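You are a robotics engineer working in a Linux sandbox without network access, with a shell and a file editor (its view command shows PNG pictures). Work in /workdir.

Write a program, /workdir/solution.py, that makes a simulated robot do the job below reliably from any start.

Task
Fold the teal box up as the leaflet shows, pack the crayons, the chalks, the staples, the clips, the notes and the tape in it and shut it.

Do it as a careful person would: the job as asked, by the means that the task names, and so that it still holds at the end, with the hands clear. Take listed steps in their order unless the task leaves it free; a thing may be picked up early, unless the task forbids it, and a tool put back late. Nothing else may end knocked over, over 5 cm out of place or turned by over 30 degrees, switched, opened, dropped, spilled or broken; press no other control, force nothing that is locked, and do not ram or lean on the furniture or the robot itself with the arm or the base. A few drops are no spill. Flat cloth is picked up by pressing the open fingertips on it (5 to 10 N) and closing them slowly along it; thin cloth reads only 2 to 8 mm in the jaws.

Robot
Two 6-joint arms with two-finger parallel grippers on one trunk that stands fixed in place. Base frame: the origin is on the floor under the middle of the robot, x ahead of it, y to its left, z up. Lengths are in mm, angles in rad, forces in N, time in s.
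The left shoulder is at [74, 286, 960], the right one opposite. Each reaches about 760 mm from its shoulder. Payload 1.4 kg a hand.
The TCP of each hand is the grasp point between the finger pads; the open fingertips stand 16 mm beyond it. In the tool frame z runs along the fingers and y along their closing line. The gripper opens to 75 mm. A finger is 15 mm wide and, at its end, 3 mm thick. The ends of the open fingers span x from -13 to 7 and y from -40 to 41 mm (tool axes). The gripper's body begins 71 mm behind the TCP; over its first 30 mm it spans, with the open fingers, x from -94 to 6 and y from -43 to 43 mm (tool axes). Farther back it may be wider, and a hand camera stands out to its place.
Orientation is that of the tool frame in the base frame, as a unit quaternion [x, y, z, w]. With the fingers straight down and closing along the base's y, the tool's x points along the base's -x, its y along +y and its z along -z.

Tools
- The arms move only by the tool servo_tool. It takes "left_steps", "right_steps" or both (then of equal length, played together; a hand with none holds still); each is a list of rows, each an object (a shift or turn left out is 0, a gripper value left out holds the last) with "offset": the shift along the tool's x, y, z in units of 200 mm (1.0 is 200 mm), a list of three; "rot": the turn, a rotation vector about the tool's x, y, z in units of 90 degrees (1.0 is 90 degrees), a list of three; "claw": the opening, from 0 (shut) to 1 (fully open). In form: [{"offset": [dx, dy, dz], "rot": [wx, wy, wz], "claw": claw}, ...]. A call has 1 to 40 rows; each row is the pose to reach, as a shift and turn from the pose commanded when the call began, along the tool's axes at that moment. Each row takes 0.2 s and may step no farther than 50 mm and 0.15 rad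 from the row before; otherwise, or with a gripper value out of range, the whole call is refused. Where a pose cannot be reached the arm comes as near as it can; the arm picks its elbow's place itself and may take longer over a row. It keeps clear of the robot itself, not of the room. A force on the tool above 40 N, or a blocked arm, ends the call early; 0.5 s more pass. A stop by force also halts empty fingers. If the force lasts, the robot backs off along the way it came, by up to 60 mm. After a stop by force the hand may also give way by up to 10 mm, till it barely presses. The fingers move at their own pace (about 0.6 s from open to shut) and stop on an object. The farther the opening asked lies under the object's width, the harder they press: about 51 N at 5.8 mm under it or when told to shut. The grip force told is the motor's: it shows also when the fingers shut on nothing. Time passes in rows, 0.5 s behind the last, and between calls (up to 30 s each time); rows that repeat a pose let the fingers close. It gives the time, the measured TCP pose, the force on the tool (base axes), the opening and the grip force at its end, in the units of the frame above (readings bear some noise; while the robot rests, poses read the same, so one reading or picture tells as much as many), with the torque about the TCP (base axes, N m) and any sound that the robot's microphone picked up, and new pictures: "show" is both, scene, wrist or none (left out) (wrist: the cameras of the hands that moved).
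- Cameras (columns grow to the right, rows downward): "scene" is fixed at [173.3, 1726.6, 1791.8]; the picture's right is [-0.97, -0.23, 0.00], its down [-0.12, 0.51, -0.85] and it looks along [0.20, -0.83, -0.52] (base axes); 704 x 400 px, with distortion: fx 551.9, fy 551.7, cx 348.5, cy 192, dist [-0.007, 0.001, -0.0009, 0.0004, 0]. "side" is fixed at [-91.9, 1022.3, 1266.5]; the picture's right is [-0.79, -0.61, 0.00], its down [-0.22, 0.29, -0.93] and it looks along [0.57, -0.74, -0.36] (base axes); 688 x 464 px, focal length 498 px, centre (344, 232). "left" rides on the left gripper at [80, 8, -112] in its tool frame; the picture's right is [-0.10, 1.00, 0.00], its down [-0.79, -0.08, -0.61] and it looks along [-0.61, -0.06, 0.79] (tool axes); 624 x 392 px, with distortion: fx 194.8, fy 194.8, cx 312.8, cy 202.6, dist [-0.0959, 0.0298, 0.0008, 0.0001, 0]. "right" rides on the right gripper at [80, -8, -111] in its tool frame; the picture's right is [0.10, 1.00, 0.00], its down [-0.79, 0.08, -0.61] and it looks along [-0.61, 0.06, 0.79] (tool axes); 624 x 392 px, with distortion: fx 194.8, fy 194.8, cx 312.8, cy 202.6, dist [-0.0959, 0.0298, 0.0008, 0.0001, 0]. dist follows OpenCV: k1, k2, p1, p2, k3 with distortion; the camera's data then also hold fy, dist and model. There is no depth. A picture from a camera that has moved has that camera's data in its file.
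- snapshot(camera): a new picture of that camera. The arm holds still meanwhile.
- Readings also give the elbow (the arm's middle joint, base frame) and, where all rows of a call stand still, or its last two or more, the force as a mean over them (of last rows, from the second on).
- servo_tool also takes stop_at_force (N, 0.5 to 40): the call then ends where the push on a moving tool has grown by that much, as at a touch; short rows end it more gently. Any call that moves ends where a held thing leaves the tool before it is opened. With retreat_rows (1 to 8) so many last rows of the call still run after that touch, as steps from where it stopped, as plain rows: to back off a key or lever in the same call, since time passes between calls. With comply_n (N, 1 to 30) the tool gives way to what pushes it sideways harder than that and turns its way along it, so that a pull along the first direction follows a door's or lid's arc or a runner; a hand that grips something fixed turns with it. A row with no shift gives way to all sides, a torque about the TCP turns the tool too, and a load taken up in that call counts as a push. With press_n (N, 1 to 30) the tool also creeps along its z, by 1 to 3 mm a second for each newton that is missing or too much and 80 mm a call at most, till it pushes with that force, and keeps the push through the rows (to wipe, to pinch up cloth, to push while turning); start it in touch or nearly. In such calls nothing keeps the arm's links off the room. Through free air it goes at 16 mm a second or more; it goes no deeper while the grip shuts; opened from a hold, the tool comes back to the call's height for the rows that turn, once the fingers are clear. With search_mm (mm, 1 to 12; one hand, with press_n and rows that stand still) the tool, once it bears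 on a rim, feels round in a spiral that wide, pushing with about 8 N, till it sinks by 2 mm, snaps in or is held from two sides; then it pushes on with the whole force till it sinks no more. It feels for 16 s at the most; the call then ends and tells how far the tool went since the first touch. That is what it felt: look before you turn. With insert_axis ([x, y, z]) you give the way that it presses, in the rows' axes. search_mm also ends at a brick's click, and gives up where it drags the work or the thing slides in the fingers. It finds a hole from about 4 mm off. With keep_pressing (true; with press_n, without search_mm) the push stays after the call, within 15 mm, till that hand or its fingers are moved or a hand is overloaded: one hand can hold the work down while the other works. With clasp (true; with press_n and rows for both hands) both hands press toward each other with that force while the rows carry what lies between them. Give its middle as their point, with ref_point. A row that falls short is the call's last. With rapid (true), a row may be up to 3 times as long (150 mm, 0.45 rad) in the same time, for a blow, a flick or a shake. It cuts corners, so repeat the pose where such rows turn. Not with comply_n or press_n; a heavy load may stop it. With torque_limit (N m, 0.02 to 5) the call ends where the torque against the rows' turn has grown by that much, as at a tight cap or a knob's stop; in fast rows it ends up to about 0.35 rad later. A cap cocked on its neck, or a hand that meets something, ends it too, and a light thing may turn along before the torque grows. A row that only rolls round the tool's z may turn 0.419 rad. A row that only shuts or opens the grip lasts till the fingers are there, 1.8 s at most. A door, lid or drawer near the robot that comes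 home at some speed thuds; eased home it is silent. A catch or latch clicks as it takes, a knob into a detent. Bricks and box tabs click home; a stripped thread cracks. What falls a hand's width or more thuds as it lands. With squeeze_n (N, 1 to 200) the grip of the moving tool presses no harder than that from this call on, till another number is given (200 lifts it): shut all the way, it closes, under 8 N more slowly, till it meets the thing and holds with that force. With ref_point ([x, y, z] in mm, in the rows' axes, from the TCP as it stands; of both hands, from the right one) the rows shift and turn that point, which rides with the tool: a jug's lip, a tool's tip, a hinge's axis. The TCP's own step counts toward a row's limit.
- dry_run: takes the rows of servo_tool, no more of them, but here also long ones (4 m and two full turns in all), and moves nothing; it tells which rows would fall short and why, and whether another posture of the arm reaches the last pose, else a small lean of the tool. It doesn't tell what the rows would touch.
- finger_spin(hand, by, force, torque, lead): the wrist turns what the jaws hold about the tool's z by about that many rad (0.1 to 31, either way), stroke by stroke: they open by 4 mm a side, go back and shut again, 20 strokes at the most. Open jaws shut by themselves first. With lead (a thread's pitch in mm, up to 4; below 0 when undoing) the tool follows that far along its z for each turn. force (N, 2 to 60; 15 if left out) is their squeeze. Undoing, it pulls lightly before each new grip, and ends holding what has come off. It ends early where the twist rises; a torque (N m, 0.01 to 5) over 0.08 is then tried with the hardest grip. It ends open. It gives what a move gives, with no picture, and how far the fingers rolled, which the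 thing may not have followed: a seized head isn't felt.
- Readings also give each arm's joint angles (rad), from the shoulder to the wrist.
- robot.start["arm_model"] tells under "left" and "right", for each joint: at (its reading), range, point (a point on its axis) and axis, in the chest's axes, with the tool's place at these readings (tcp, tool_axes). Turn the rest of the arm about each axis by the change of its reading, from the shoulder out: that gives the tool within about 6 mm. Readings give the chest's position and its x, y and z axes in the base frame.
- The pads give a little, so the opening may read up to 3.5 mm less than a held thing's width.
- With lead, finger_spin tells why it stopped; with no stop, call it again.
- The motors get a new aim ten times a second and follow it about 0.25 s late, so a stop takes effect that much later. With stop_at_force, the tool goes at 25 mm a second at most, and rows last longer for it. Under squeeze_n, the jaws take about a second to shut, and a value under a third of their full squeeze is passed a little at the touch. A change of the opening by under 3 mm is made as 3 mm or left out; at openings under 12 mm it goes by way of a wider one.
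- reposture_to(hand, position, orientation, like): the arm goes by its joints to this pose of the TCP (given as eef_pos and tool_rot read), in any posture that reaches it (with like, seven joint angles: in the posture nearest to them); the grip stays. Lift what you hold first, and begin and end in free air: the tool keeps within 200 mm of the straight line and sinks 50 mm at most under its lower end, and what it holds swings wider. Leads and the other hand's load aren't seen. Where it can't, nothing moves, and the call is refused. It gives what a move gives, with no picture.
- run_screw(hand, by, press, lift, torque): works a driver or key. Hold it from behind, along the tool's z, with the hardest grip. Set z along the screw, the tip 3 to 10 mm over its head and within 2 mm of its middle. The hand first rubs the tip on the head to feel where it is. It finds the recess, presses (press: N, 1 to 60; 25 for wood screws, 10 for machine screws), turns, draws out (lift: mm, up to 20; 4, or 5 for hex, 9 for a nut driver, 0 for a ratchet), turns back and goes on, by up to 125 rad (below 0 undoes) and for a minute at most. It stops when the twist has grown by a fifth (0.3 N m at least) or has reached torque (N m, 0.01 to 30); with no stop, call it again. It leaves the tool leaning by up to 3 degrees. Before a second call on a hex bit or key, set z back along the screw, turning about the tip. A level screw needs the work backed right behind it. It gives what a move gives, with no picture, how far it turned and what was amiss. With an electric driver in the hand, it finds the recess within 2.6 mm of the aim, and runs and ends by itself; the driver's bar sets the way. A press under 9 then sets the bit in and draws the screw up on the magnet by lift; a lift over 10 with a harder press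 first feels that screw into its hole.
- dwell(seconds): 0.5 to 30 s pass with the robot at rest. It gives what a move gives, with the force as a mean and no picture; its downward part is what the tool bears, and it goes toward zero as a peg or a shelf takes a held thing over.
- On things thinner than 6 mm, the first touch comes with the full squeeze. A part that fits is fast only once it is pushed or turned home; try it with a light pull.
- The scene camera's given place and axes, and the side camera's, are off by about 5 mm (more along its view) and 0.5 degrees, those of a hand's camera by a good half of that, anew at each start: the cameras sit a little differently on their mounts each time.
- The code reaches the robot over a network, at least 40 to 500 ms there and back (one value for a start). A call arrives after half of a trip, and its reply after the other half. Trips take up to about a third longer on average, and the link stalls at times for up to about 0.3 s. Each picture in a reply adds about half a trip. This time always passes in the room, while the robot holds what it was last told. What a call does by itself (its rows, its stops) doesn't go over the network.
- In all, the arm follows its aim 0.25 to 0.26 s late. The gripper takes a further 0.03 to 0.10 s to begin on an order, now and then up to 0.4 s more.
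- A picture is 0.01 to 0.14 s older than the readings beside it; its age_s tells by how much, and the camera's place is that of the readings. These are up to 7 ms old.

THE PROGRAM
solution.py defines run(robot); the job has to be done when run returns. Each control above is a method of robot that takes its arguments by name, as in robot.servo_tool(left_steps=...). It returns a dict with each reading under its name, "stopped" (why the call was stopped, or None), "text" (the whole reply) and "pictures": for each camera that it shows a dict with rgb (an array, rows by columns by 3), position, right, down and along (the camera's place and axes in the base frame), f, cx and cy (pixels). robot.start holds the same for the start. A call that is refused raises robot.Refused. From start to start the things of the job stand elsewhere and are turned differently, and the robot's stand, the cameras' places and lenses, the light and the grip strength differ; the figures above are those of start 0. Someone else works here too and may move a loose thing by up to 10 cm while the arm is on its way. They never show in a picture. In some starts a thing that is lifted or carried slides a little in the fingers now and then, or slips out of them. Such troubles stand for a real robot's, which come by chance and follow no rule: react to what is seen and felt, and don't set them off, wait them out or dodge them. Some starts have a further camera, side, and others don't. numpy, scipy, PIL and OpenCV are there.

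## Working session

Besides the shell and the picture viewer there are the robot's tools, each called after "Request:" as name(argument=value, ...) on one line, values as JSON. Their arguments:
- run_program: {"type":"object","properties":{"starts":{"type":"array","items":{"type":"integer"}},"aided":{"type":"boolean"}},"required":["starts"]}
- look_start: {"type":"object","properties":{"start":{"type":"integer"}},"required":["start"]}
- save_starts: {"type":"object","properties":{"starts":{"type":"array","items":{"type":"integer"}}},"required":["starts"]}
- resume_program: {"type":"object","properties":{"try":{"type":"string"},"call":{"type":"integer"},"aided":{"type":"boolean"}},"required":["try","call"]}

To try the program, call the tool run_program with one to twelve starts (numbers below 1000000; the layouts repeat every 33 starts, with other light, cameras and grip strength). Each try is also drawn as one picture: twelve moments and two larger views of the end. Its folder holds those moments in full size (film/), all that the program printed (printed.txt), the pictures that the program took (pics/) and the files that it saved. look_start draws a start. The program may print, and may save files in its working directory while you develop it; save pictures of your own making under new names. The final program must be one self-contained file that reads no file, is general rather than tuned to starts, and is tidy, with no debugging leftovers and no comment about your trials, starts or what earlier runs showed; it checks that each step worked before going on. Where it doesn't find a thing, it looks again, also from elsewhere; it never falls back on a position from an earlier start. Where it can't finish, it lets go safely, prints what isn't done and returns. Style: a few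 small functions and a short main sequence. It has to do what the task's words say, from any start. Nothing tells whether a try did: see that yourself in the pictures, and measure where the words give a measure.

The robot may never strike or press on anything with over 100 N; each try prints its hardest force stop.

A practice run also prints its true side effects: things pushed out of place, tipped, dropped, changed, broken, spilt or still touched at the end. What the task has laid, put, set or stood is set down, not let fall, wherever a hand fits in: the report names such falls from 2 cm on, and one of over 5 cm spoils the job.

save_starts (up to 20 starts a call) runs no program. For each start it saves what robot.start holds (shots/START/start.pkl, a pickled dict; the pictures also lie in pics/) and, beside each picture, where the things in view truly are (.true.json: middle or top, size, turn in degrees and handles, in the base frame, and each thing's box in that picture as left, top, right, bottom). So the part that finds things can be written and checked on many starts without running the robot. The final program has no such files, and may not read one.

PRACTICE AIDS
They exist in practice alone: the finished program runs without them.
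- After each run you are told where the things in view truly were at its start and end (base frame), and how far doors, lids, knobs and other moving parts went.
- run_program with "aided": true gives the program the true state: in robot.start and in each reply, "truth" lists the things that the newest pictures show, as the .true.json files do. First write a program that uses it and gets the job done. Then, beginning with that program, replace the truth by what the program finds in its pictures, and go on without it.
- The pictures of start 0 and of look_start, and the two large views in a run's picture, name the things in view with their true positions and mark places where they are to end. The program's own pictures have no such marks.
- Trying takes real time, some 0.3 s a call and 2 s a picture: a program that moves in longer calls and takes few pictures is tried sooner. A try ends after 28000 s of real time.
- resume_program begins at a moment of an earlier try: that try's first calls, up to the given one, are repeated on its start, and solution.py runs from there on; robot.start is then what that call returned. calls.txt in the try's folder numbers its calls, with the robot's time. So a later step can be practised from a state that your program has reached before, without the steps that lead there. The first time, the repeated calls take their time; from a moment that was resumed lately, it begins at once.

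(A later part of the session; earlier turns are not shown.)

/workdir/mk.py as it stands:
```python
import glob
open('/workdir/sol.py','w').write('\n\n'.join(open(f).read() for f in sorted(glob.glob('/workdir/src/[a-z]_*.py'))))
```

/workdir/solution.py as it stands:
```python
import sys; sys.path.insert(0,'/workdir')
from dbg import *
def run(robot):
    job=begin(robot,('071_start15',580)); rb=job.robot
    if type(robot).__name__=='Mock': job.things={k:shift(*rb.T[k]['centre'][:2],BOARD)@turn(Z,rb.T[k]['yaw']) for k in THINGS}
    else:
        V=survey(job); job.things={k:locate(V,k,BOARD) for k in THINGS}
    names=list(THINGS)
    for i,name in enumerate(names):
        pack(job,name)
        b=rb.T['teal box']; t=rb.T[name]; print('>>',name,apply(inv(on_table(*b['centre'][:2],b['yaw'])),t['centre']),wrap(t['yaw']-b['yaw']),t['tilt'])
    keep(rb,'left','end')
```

Request:
resume_program(try="071_start15", call=580, aided=true)

```text
start 15: the program ran to its end; ended at 1541 s after 149 calls; force stops 0; side effects: pack notes was dropped, not set down; notes was let fall 13 cm into its place; picture: runs/075_start15/film.png
truly, at the start (base frame, mm): teal box middle [409.0, 184.0, 741.0], turned -99.0 degrees; crayons middle [448.0, -168.0, 761.0], turned 40.0 degrees; teal box inside top [410.0, 183.0, 743.0], turned -99.0 degrees; chalks middle [532.0, -97.0, 761.0], turned 40.0 degrees; staples middle [504.0, -235.0, 760.0], turned 40.0 degrees; clips middle [589.0, -165.0, 761.0], turned 40.0 degrees; notes middle [561.0, -303.0, 761.0], turned 40.0 degrees; tape middle [645.0, -232.0, 761.0], turned 40.0 degrees; teal box right front ear middle [290.0, 73.0, 741.0], turned to -0.0 degrees (shut 90.0, open 0.0); teal box right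 side middle [387.0, 56.0, 741.0], turned to 0.0 degrees (shut 90.0, open 0.0); teal box front wall middle [313.0, 200.0, 741.0], turned to -0.0 degrees (shut 90.0, open 0.0); teal box wall top middle [288.0, 204.0, 741.0], turned to -0.0 degrees (shut 90.0, open 0.0); teal box inner wall middle [263.0, 208.0, 741.0], turned to -0.0 degrees (shut 90.0, open 0.0); teal box right back ear middle [482.0, 41.0, 741.0], turned to 0.0 degrees (shut 90.0, open 0.0); teal box back wall middle [504.0, 168.0, 741.0], turned to -0.0 degrees (shut 90.0, open 0.0); teal box left front ear middle [332.0, 327.0, 741.0], turned to -0.0 degrees (shut 90.0, open 0.0)
truly, at the end (base frame, mm): teal box middle [369.0, 113.0, 741.0], turned -16.0 degrees; crayons middle [309.0, 132.0, 752.0], turned 74.0 degrees; teal box inside top [369.0, 115.0, 743.0], turned -16.0 degrees; chalks middle [369.0, 116.0, 752.0], turned 75.0 degrees; staples middle [309.0, 134.0, 769.0], turned 74.0 degrees; clips middle [373.0, 117.0, 770.0], turned 74.0 degrees; notes middle [423.0, 94.0, 752.0], turned 165.0 degrees; tape middle [426.0, 103.0, 770.0], turned 81.0 degrees; teal box right side middle [471.0, 84.0, 764.0], turned to 91.2 degrees (shut 90.0, open 0.0); teal box wall top middle [349.0, 45.0, 787.0], turned to 86.2 degrees (shut 90.0, open 0.0); teal box right back ear middle [466.0, 159.0, 763.0], turned to 88.4 degrees (shut 90.0, open 0.0); teal box inner wall middle [350.0, 48.0, 765.0], turned to 92.9 degrees (shut 90.0, open 0.0); teal box front wall middle [348.0, 42.0, 764.0], turned to 89.4 degrees (shut 90.0, open 0.0); teal box back wall middle [395.0, 203.0, 753.0], turned to 31.9 degrees (shut 90.0, open 0.0); teal box left lid wing middle [315.0, 300.0, 817.0], turned to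 86.9 degrees (shut 90.0, open 0.0); teal box right lid wing middle [511.0, 243.0, 817.0], turned to 94.3 degrees (shut 90.0, open 0.0)
truly, parts that move: teal box right front ear turns from 90 (shut) to 0 (open) degrees: -0 at the start, -0 to -0 on the way, -0 at the end; teal box right side turns from 90 (shut) to 0 (open) degrees: 0 at the start, 0 to 91.5 on the way, 91.2 at the end; teal box front wall turns from 90 (shut) to 0 (open) degrees: -0 at the start, -0 to 89.4 on the way, 89.4 at the end; teal box wall top turns from 90 (shut) to 0 (open) degrees: -0 at the start, -0 to 86.2 on the way, 86.2 at the end; teal box inner wall turns from 90 (shut) to 0 (open) degrees: -0 at the start, -0 to 92.9 on the way, 92.9 at the end; teal box right back ear turns from 90 (shut) to 0 (open) degrees: 0 at the start, 0 to 88.4 on the way, 88.4 at the end; teal box back wall turns from 90 (shut) to 0 (open) degrees: -0 at the start, -0 to 32.4 on the way, 31.9 at the end; teal box left front ear turns from 90 (shut) to 0 (open) degrees: -0 at the start, -0 to -0 on the way, -0 at the end
5 -0.2 -1.6] r [ 224.1 -301.7   12.2] F [-0.8 -1.1  7.5] o 57.4 llw:87 lf:42 lbe:88 bw:32 rlw:94 ls:90 box 368,113,741 -16 t0
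660 seer ok 0.87/0.02 d[ 0.   0.3 -0.5] fw:90 wt:90 iw:90 bw:33 tuck:42 rs:90 rfe:90 rbe:92 rw:95 ls:90 lfe:90 lbe:91 lw:87 | ls:90 wt:86 lbe:88 iw:93 fw:89 bw:32 llw:87 rbe:88 box 368,113,741 -16 t0
664 set [-1.6 -2.4  2.6] r [-61.6   0.3  27.8] F [ 0.5 -0.9  5.7] o 33.5 ls:90 lbe:88 iw:93 wt:86 fw:89 bw:32 rbe:88 llw:87 box 368,113,741 -16 t0
== 668 
>> staples [-62.2   3.   29. ] 90.0 0
   right choose 1
   locate clips 0.8 [ 584. -156.   41.] [0.8]
674 touch [-2.8 -0.2 -0.9] r [ 288.5 -208.5   11.2] F [1.4 0.5 6.1] o 61.4 llw:87 lf:42 lbe:88 rs:91 bw:32 rlw:94 box 368,113,741 -16 t0
679 seer ok 0.84/0.04 d[ 1.  -0.4 -0.5] fw:90 wt:90 iw:90 bw:33 tuck:42 rs:90 rfe:90 rbe:92 rw:94 ls:90 lfe:90 lbe:91 lw:88 | wt:86 iw:93 fw:89 ls:90 bw:32 lbe:88 rs:91 rbe:88 box 368,113,741 -16 t0
683 set [-1.7 -2.7  2.2] r [-1.7  0.1 27.4] F [-0.8 -2.   6.1] o 37.5 iw:93 wt:86 fw:89 bw:32 ls:90 rs:91 lbe:88 rbe:88 box 369,113,741 -16 t0
== 687 
>> clips [-3.   3.3 30. ] 90.0 0
   right choose 2
   locate notes 0.7 [ 556. -294.  130.] [0.7]
693 touch [-1.9 -0.2 -0.9] r [ 297.6 -352.7   13.8] F [-0.5 -0.4  6.4] o 74.7 llw:87 lf:42 lbe:88 bw:32 rlw:94 ls:90 box 369,113,741 -16 t0
698 seer BAD 0.81/0.08 d[-0.  0.  0.] fw:90 wt:90 iw:90 bw:32 tuck:42 rs:90 rfe:90 rbe:92 rw:94 ls:90 lfe:90 lbe:91 lw:89 | rs:91 wt:86 rbe:88 iw:93 fw:89 bw:32 llw:87 lbe:88 box 369,113,741 -16 t0
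  ! 699 ['heard: thud']
701 seer ok 0.92/0.06 d[-0.2 -0.1  0.3] fw:90 wt:90 iw:90 bw:32 tuck:42 rs:90 rfe:90 rbe:92 rw:95 ls:90 lfe:90 lbe:91 lw:89 | wt:86 iw:93 fw:89 ls:90 rs:91 lbe:88 bw:32 rbe:88 box 369,113,741 -16 t0
705 set [ 0.6  1.4 16.5] r [60.6  4.1 23.7] F [-2.4 -3.4  9.2] o 74.1 rs:91 rbe:88 iw:93 wt:86 fw:89 bw:32 lbe:88 ls:90 box 369,113,741 -16 t0
== 709 
>> notes [57.4 -4.3 12. ] -179.0 0
   right choose 2
   locate tape 0.3 [ 641. -223.   -0.] [0.3]
715 touch [-3.3 -1.2 -0.8] r [ 360.7 -260.3   16.4] F [-1.2 -1.3  6.7] o 67.0 llw:87 lf:42 lbe:88 bw:32 rlw:94 ls:90 box 369,113,741 -16 t0
720 seer ok 0.81/0.05 d[-0.8  0.4  0.2] fw:90 wt:90 iw:90 bw:32 tuck:42 rs:90 rfe:90 rbe:92 rw:95 ls:90 lfe:90 lbe:91 lw:89 | rs:91 wt:86 rbe:88 iw:93 fw:89 bw:32 llw:87 rlw:94 box 369,113,741 -16 t0
724 set [-2.4  0.   2.7] r [57.6  4.  28.7] F [-1.  -1.6  6.6] o 42.5 rs:91 rbe:88 iw:93 wt:86 fw:89 bw:32 lbe:88 ls:90 box 369,113,741 -16 t0
== 728 
>> tape [57.5  6.1 30. ] 97.0 0
```

```bash
cd /workdir && wc -l src/*.py src_old/*.py dbg.py solution.py mk.py mock.py && cat src/a_geom.py src/b_view.py
```

```text
    94 src/a_geom.py
    83 src/b_view.py
   199 src/c_box.py
    55 src/c_things.py
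   252 src/d_arm.py
   158 src/e_look.py
    60 src/e_map.py
   198 src/f_plan.py
   113 src/g_fold.py
    78 src/h_tray.py
   114 src/i_pack.py
    66 src/j_lid.py
     6 src/z_dev.py
    84 src_old/a_geom.py
    73 src_old/b_view.py
   199 src_old/c_box.py
   222 src_old/d_arm.py
   127 src_old/e_look.py
    59 src_old/f_carry.py
   138 src_old/f_fold.py
   136 src_old/g_tray.py
     6 src_old/z_dev.py
    66 dbg.py
    12 solution.py
     2 mk.py
    45 mock.py
  2645 total
"""Fold a mailer box up from its flat blank, pack six things in it and shut it.

Lengths are in mm, forces in N and angles in degrees (joints in rad).  The box frame lies on the table under the
middle of the box's floor, with y toward the lid.  The hands' cameras measure the box before and after each step.
"""
import collections
import contextlib
import itertools

import cv2
import numpy as np
from numpy.linalg import inv, norm
from scipy.ndimage import map_coordinates
from scipy.optimize import least_squares, minimize
from scipy.spatial import ConvexHull
from scipy.spatial.transform import Rotation

X, Y, Z = np.eye(3)
TABLE = 740.0


class Failed(Exception):
    """A step did not work, even when tried again."""


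class Stopped(Exception):
    """A move ended early."""


# ---------------------------------------------------------------- geometry

def rot(vector):
    return cv2.Rodrigues(np.asarray(vector, float))[0]


def rotvec(matrix):
    return Rotation.from_matrix(matrix).as_rotvec()


def pose(matrix=np.eye(3), point=(0, 0, 0)):
    result = np.eye(4)
    result[:3, :3], result[:3, 3] = matrix, point
    return result


def shift(x, y, z):
    return pose(point=(x, y, z))


def turn(axis, angle, about=(0, 0, 0)):
    matrix = rot(np.multiply(axis, np.radians(angle)))
    return pose(matrix, about - matrix @ about)


def apply(frame, points):
    return np.asarray(points, float) @ frame[:3, :3].T + frame[:3, 3]


def spots_at(poses, points):
    """The points as carried by each of the poses."""
    return np.swapaxes(poses[..., :3, :3] @ np.transpose(points) + poses[..., :3, 3:], -1, -2)


def blend(a, b, part):
    return pose(a[:3, :3] @ rot(rotvec(a[:3, :3].T @ b[:3, :3]) * part), a[:3, 3] + (b[:3, 3] - a[:3, 3]) * part)


def apart(a, b):
    """The distance and the angle between two poses."""
    return norm(a[:3, 3] - b[:3, 3]), np.degrees(norm(rotvec(a[:3, :3].T @ b[:3, :3])))


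def on_table(x, y, yaw):
    return shift(x, y, TABLE) @ turn(Z, yaw)


def heading(vector):
    return np.degrees(np.arctan2(vector[1], vector[0]))


def place_of(frame):
    return np.array([frame[0, 3], frame[1, 3], heading(frame[:, 0])])


def wrap(angle):
    return (angle + 180) % 360 - 180


def cos_sin(angle):
    return np.cos(np.radians(angle)), np.sin(np.radians(angle))


def unit(vectors):
    return vectors / np.maximum(norm(vectors, axis=-1, keepdims=True), 1e-9)
# ---------------------------------------------------------------- pictures

class View:
    """A picture with its lens and its camera's pose."""

    def __init__(self, picture):
        axes = np.array([picture['right'], picture['down'], picture['along']], float).T
        self.pose = pose(Rotation.from_matrix(axes).as_matrix(), picture['position'])
        self.focal = np.array([picture['f'], picture.get('fy', picture['f'])])
        self.centre = np.array([picture['cx'], picture['cy']])
        self.dist = np.array(picture.get('dist', np.zeros(5)), float)
        self.rgb = cv2.GaussianBlur(np.asarray(picture['rgb'], np.float32), (0, 0), 0.8)
        red, green, blue = cv2.split(self.rgb)
        self.tint = green - red
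        self.purity = self.tint / (green + red + 8)
        self.teal = (self.purity > 0.22) & (blue > 0.65 * green) & (blue < 1.45 * green)
        self.clear = np.pad(np.ones(np.subtract(self.teal.shape, 6), np.uint8), 3)
        bright = self.rgb.max(2)
        grey = np.ptp(self.rgb, axis=2) <= 0.2 * bright
        white = np.median(self.rgb[grey & (bright >= np.percentile(bright[grey], 70))], 0)
        self.hue, self.colour, self.value = cv2.split(cv2.cvtColor(self.rgb / white, cv2.COLOR_RGB2HSV))

    def project(self, points):
        """Pixels of points given in the camera's frame."""
        flat = np.clip(points[..., :2] / np.maximum(points[..., 2:], 1e-3), -3, 3)
        x, y = flat[..., 0], flat[..., 1]
        k1, k2, p1, p2, k3 = self.dist
        r = x * x + y * y
        gain = 1 + r * (k1 + r * (k2 + r * k3))
        bent = [x * gain + 2 * p1 * x * y + p2 * (r + 2 * x * x), y * gain + 2 * p2 * x * y + p1 * (r + 2 * y * y)]
        return np.stack(bent, -1) * self.focal + self.centre

    def rays(self, pixels):
        flat = ((np.asarray(pixels, float) - self.centre) / self.focal).reshape(-1, 1, 2)
        flat = cv2.undistortPointsIter(flat, np.eye(3), self.dist, None, None, (cv2.TERM_CRITERIA_COUNT, 12, 0))[:, 0]
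        return np.c_[flat, np.ones(len(flat))]

    def on_plane(self, pixels, height):
        """Where the pixels' rays meet a level plane."""
        rays = self.rays(pixels) @ self.pose[:3, :3].T
        return self.pose[:3, 3] + rays * ((height - self.pose[2, 3]) / np.minimum(rays[:, 2:], -1e-3))

    def hide(self, pixels, margin=3):
        """Leave the hull of these pixels out of all measuring."""
        hull = cv2.convexHull(np.int32(pixels))
        cv2.fillConvexPoly(self.clear, hull, 0)
        cv2.polylines(self.clear, [hull], True, 0, 2 * margin)

    def outline(self, points, along, outward):
        """Pixels of outline points and the outward normals there."""
        pixels = self.project(points)
        normals = unit(self.project(points + along) - pixels)[:, ::-1] * [1, -1]
        return pixels, normals * np.sign(((self.project(points + outward) - pixels) * normals).sum(1))[:, None]


def sample(image, pixels, order=1):
    return map_coordinates(image, [pixels[..., 1], pixels[..., 0]], order=order, output=np.float32)


def find_edges(image, pixels, normals, reach, gate=None):
    """Seek along each normal where the image falls most steeply; give that pixel and the fall."""
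    steps = np.arange(-reach - 1, reach + 1.01, 0.5)
    spots = pixels[:, None] + normals[:, None] * steps[:, None]
    fall = sample(image, spots - normals[:, None]) - sample(image, spots + normals[:, None])
    allowed = 1 if gate is None else gate(spots - 2 * normals[:, None], spots + 2 * normals[:, None])
    best = (fall * allowed * (1 - 0.5 * (steps / reach) ** 2))[:, 2:-2].argmax(1) + 2
    rows = np.arange(len(pixels))
    near = best[:, None] + np.arange(-2, 3)
    weights = np.maximum(fall[rows[:, None], near], 0) ** 3 + 1e-9
    offsets = (steps[near] * weights).sum(1) / weights.sum(1)
    return pixels + normals * offsets[:, None], (fall * allowed)[rows, best]


def settle(misses, start, slack, scale):
    """Robust least squares on pixel misses, each unknown held near zero within its slack; gives its spread too."""
    x = np.array(start, float)
    for _ in range(3):
        miss = misses(x)
        slopes = np.array([(misses(x + 0.01 * step) - miss) / 0.01 for step in np.eye(len(x))])
        weighted = slopes / (1 + (miss / scale) ** 2) / (2 * scale) ** 2
        spread = inv(weighted @ slopes.T + np.diag(slack ** -2.0))
        x = x - spread @ (weighted @ miss + x / slack ** 2)
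    return x, np.sqrt(np.diag(spread))
```

```bash
cd /workdir && cat src/c_box.py src/c_things.py
```

```text
# ---------------------------------------------------------------- the box and how it is seen

CARD = 3.0


def mirrored(half):
    return half + [(-x, y) for x, y in reversed(half)]


def blank():
    """The panels: name -> parent, outward direction, distance of the hinge, outline."""
    panels = {
        'floor': (None, Y, 0, mirrored([(106.5, -74), (106.5, 74)])),
        'front wall': ('floor', -Y, 74, mirrored([(106.5, -119.1), (106.5, -74)])),
        'wall top': ('front wall', -Y, 119.1, mirrored([(103.9, -125.9), (103.9, -119.1)])),
        'inner wall': ('wall top', -Y, 125.9, mirrored(
            [(42, -169), (42, -172), (77, -172), (77, -169), (101.3, -169), (103.7, -125.9)])),
        'back wall': ('floor', Y, 74, mirrored([(106.5, 74), (106.5, 118.8)])),
        'lid': ('back wall', Y, 118.8, mirrored([(102.3, 118.8), (102.3, 257)])),
        'tuck': ('lid', Y, 257, mirrored([(97.8, 257), (85.4, 294.1)]))}
    right = {
        'side': ('floor', X, 106.5, [(106.5, -70.7), (152, -70.7), (152, 70.7), (106.5, 70.7)]),
        'front ear': ('side', -Y, 70.7, [(109.5, -70.7), (109.5, -129.4), (140, -129.4), (150, -109.7), (150, -70.7)]),
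        'back ear': ('side', Y, 70.7, [(150, 70.7), (150, 103.6), (140, 123.3), (109.5, 123.3), (109.5, 70.7)]),
        'wing': ('lid', X, 102.3, [(102.3, 126), (112, 130.5), (121, 137), (130.5, 149.5), (139.2, 166.8),
                                   (139.2, 236), (102.3, 251.2)])}
    for side, sign in (('right ', 1), ('left ', -1)):
        for name, (parent, outward, hinge, outline) in right.items():
            panels[side + name] = (side + parent if parent == 'side' else parent, outward * [sign, 1, 1], hinge,
                                   [(sign * x, y) for x, y in outline[::sign]])
    return panels


PANELS = blank()
NAMES = list(PANELS)
SLOTS = [[(x, -70), (x, -65), (x + 36.5, -65), (x + 36.5, -70)] for x in (-77.5, 41)]


def panel_map():
    """Which panel lies where in the flat blank, in cells of a quarter millimetre."""
    cells = np.full((2000, 1300), 255, np.uint8)
    for index, outline in [*enumerate(panel[3] for panel in PANELS.values()), *((255, slot) for slot in SLOTS)]:
        cv2.fillPoly(cells, [np.int32((np.add(outline, [162, 190]) * 4).round())], index)
    return cells


def rim_points():
    """Points along the panels' rims in the flat blank: their panels, places and directions."""
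    found = []
    for index, outline in [*enumerate(panel[3] for panel in PANELS.values()), *((0, slot) for slot in SLOTS)]:
        corners = np.c_[outline, np.full(len(outline), CARD / 2)]
        for a, b in zip(corners, np.roll(corners, -1, 0)):
            count = int(norm(b - a) / 5) if norm(b - a) > 9 else 0
            found += [(index, a + (b - a) * (k + 0.5) / count, unit(b - a)) for k in range(count)]
    return map(np.array, zip(*found))


def owners(points):
    """The panels in which these points of the flat blank lie."""
    cells = np.clip((points[:, :2] + [162, 190]) * 4 + 0.5, 0, [1299, 1999]).astype(int)
    return PANEL_MAP[cells[:, 1], cells[:, 0]]


PANEL_MAP = panel_map()
RIM_PANEL, RIM_POINT, RIM_ALONG = rim_points()
RIM_CREASE = owners(RIM_POINT + np.cross(RIM_ALONG, Z)) < 255


def borne_by(names):
    """The numbers of these panels and of all that hang on them."""
    found = set(names)
    for name, (parent, *_) in PANELS.items():
        found |= {name} if parent in found else set()
    return [NAMES.index(name) for name in found]


def panel_frames(angles):
    """For each panel, the pose that takes it from the flat blank to its place in the box frame."""
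    frames = {None: np.eye(4)}
    for name, (parent, outward, hinge, _) in PANELS.items():
        axis = [outward[1], -outward[0], 0]
        frames[name] = frames[parent] @ turn(axis, angles[name], outward * hinge + Z * CARD / 2)
    return np.array([frames[name] for name in NAMES])


def carried(frames, points, weight=1):
    return np.einsum('nij,nj->ni', frames[:, :3, :3], points) + weight * frames[:, :3, 3]


def cast(frames, rays):
    """For rays from the frames' origin: the depth at which each meets the card, and whether on a teal face."""
    depth, teal = np.full(len(rays), np.inf), np.zeros(len(rays), bool)
    for index, back in enumerate(inv(frames)):
        eye, local = back[:3, 3], rays @ back[:3, :3].T
        for layer, level in enumerate(np.linspace(0, CARD, 3)[::-1 if eye[2] > CARD / 2 else 1]):
            reach = (level - eye[2]) / (local[:, 2] + 1e-9)
            hit = (owners(eye + local * reach[:, None]) == index) & (reach > 0) & (reach < depth)
            depth[hit], teal[hit] = reach[hit], layer == 0 and abs(eye[2] - CARD / 2) > CARD / 2
    return depth, teal


def visible_rim(view, frames):
    """The rim points where a teal face should be seen to end: panels, places in the blank, pixels, normals."""
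    facing = np.sign(inv(frames)[:, 2, 3] - CARD / 2)[RIM_PANEL]
    flat, own = RIM_POINT + np.outer(facing, Z) * CARD / 2, frames[RIM_PANEL]
    points = carried(own, flat)
    pixels, normals = view.outline(points, carried(own, RIM_ALONG, 0), carried(own, np.cross(RIM_ALONG, Z), 0))
    depth, inside = cast(frames, view.rays(pixels - 1.5 * normals))
    beyond, outside = cast(frames, view.rays(pixels + normals))
    good = inside & ~outside & (abs(depth - points[:, 2]) < 10) & (points[:, 2] > 30)
    good &= (sample(view.clear, pixels, 0) > 0) & (np.isinf(beyond) | ~RIM_CREASE)
    return RIM_PANEL[good], flat[good], pixels[good], normals[good]


def teal_edges(view, pixels, normals, reach):
    """Seek where the teal ends along each normal; gives that pixel and whether there is such an edge."""
    def gate(inner, outer):
        purity = sample(view.purity, inner)
        return (purity > 0.22) & (sample(view.purity, outer) < 0.7 * purity) & (sample(view.clear, outer, 0) > 0)

    edges, fall = find_edges(view.tint, pixels, normals, reach, gate)
    return edges, fall > 4


def fit_box(view, frame, angles, loose, reaches, pivot, tilt, unknown=()):
    """Fit the box's pose and its loose angles (name -> slack) to the teal edges, but for those of unknown panels.

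    Gives the pose, the angles, the spreads of the unknowns and the share of the expected edges that was found.
    """
    def state(x):
        moved = frame @ shift(*(pivot + x[3:6])) @ pose(rot(np.radians(x[:3]))) @ shift(*-pivot)
        return moved, {**angles, **{name: angles[name] + change for name, change in zip(loose, x[6:])}}

    def frames_of(x):
        moved, bent = state(x)
        return inv(view.pose) @ moved @ panel_frames(bent)

    slack = np.r_[tilt, tilt, 10, 30, 30, 5 * tilt, list(loose.values())]
    x, spread, share = 0 * slack, slack, 0
    for reach in reaches:
        panels, flat, pixels, normals = visible_rim(view, frames_of(x))
        edges, good = teal_edges(view, pixels, normals, reach)
        good &= ~np.isin(panels, borne_by(unknown))
        if good.sum() < 25:
            return frame, angles, slack, 0

        def misses(x):
            return ((view.project(carried(frames_of(x)[panels], flat)) - edges) * normals).sum(1)[good]

        x, spread = settle(misses, x, slack, reach / 4)
        share = (abs(misses(x)) < 1.2).sum() / len(good)
    return *state(x), spread, share


class Coverage:
    """The teal in a view, on a coarse grid round the box."""

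    def __init__(self, view, frame):
        pixels = np.argwhere(view.clear[::4, ::4])[:, ::-1] * 4
        self.rays, self.camera = view.rays(pixels), inv(view.pose) @ frame
        self.teal = view.teal[pixels[:, 1], pixels[:, 0]]
        self.near = (abs(apply(inv(frame), view.on_plane(pixels, TABLE)) - Y * 60) < [190, 270, 50]).all(1)

    def mismatch(self, angles):
        """In how many spots teal is missing on the card or shows beside it, and in how many the card is in view."""
        depth, expected = cast(self.camera @ panel_frames(angles), self.rays)
        return np.where(self.teal, np.isinf(depth) & self.near, expected).sum(), max(expected.sum(), 1)


def scan(view, frame, angles, name, span):
    """The angle of one panel, within a span, that the picture bears out best."""
    coverage = Coverage(view, frame)

    def evidence(angle):
        bent = {**angles, name: angle}
        found = teal_edges(view, *visible_rim(view, coverage.camera @ panel_frames(bent))[2:], 2.5)[1]
        return found.sum() - 0.6 * (~found).sum() - 0.25 * coverage.mismatch(bent)[0]

    return max(np.arange(span[0], span[1] + 1, 4.0), key=evidence)


def search_box(views, angles, places):
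    """The place on the table (x, y, yaw), at or near one of those given, where the card covers most teal."""
    rows, columns = np.mgrid[20:2000:56, 20:1300:56].reshape(2, -1)
    owner = PANEL_MAP[rows, columns]
    flat = np.c_[columns / 4 - 162, rows / 4 - 190, 0 * rows + CARD / 2][owner < 255]
    points = carried(panel_frames(angles)[owner[owner < 255]], flat)
    maps = [cv2.GaussianBlur(np.float32(view.teal * 1.3 - 0.3) * view.clear, (0, 0), 2) for view in views]

    def cover(place):
        return sum(sample(image, view.project(apply(inv(view.pose) @ on_table(*place), points))).mean()
                   for view, image in zip(views, maps)) / len(views)

    tries = [minimize(lambda place: -cover(place), start, method='Nelder-Mead',
                      options={'initial_simplex': start + np.vstack([np.zeros(3), np.diag([20, 20, 10])]),
                               'xatol': 0.5, 'fatol': 1})
             for start in np.array(sorted(places, key=cover)[-6:], float)]
    best = min(tries, key=lambda result: result.fun)
    return best.x, -best.fun
# ---------------------------------------------------------------- the things to pack and how they are seen

# A thing's frame lies in the middle of its bottom, with x along its length.  Its slot is where that goes in the box.
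Thing = collections.namedtuple('Thing', 'size hue slot')
THINGS = {'crayons': Thing((75, 48, 18), 20, (-60, 0, 3)), 'chalks': Thing((75, 44, 18), 267, (0, 0, 3)),
          'staples': Thing((62, 34, 17), 224, (-60, 0, 21)), 'clips': Thing((56, 38, 18), 0, (0, 0, 21)),
          'notes': Thing((50, 50, 18), 51, (60, 0, 3)), 'tape': Thing((43, 43, 18), 339, (60, 0, 21))}
BOARD = TABLE + 12


def corners_of(name):
    length, width, height = THINGS[name].size
    rim = np.array(cos_sin(np.arange(0, 360, 15))).T if name == 'tape' else np.array([(1, 1), (1, -1), (-1, -1), (-1, 1)])
    return np.array([(x * length / 2, y * width / 2, z) for x, y in rim for z in (0, height)])


def patches(view, name):
    """The outlines of the patches of a thing's colour."""
    off = abs(wrap(view.hue - THINGS[name].hue))
    mask = np.uint8((off < (5.5 if name == 'notes' else 9)) & (view.colour > 0.25) & (view.value > 0.22))
    mask = cv2.morphologyEx(mask, cv2.MORPH_OPEN, np.ones((2, 2), np.uint8), anchor=(0, 0))
    count, parts = cv2.connectedComponents(cv2.dilate(mask, np.ones((7, 7), np.uint8)))
    found = [np.argwhere((parts == part) & (mask > 0))[:, ::-1] for part in range(1, count)]
    return [cv2.convexHull(np.int32(pixels))[:, 0] for pixels in found if len(pixels) >= 40]


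def fit_thing(view, name, patch, level):
    """The frame of a thing standing at this level that fits a patch best, and by how many mm it misses."""
    directions, rays = np.array(cos_sin(np.arange(0, 360, 10))), view.rays(patch)
    towards = unit(unit(rays).mean(0))
    facing = rot(unit(np.cross(Z, towards)) * np.arccos(towards[2]))
    middle = view.on_plane([patch.mean(0)], level + 9)[0]
    distance = norm(middle - view.pose[:3, 3])

    def extents(points):
        points = points @ facing
        return distance * (points[:, :2] / points[:, 2:] @ directions).max(0)

    def frame_of(x):
        return shift(x[0], x[1], level) @ turn(Z, x[2])

    def misses(x):
        return extents(apply(inv(view.pose) @ frame_of(x), corners_of(name))) - extents(rays)

    best = min((least_squares(misses, [*middle[:2], yaw], max_nfev=12) for yaw in (0, 60, 120)), key=lambda fit: fit.cost)
    return np.sqrt(np.mean(best.fun ** 2)), frame_of(best.x)


def locate(views, name, level):
    """The frame of a thing that stands at this level, by the view that shows it best, or None."""
    fits = [fit_thing(view, name, patch, level) for view in views for patch in patches(view, name)
            if norm(view.on_plane([patch.mean(0)], level)[0] - [450, 0, TABLE]) < 600]
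    miss, frame = min(fits, key=lambda fit: fit[0], default=(np.inf, None))
    trace(None, None, f'locate {name} {miss:.1f} {None if frame is None else place_of(frame).round()} {np.sort([f[0] for f in fits])[:5]}')
    return frame if miss < 4.5 else None
```

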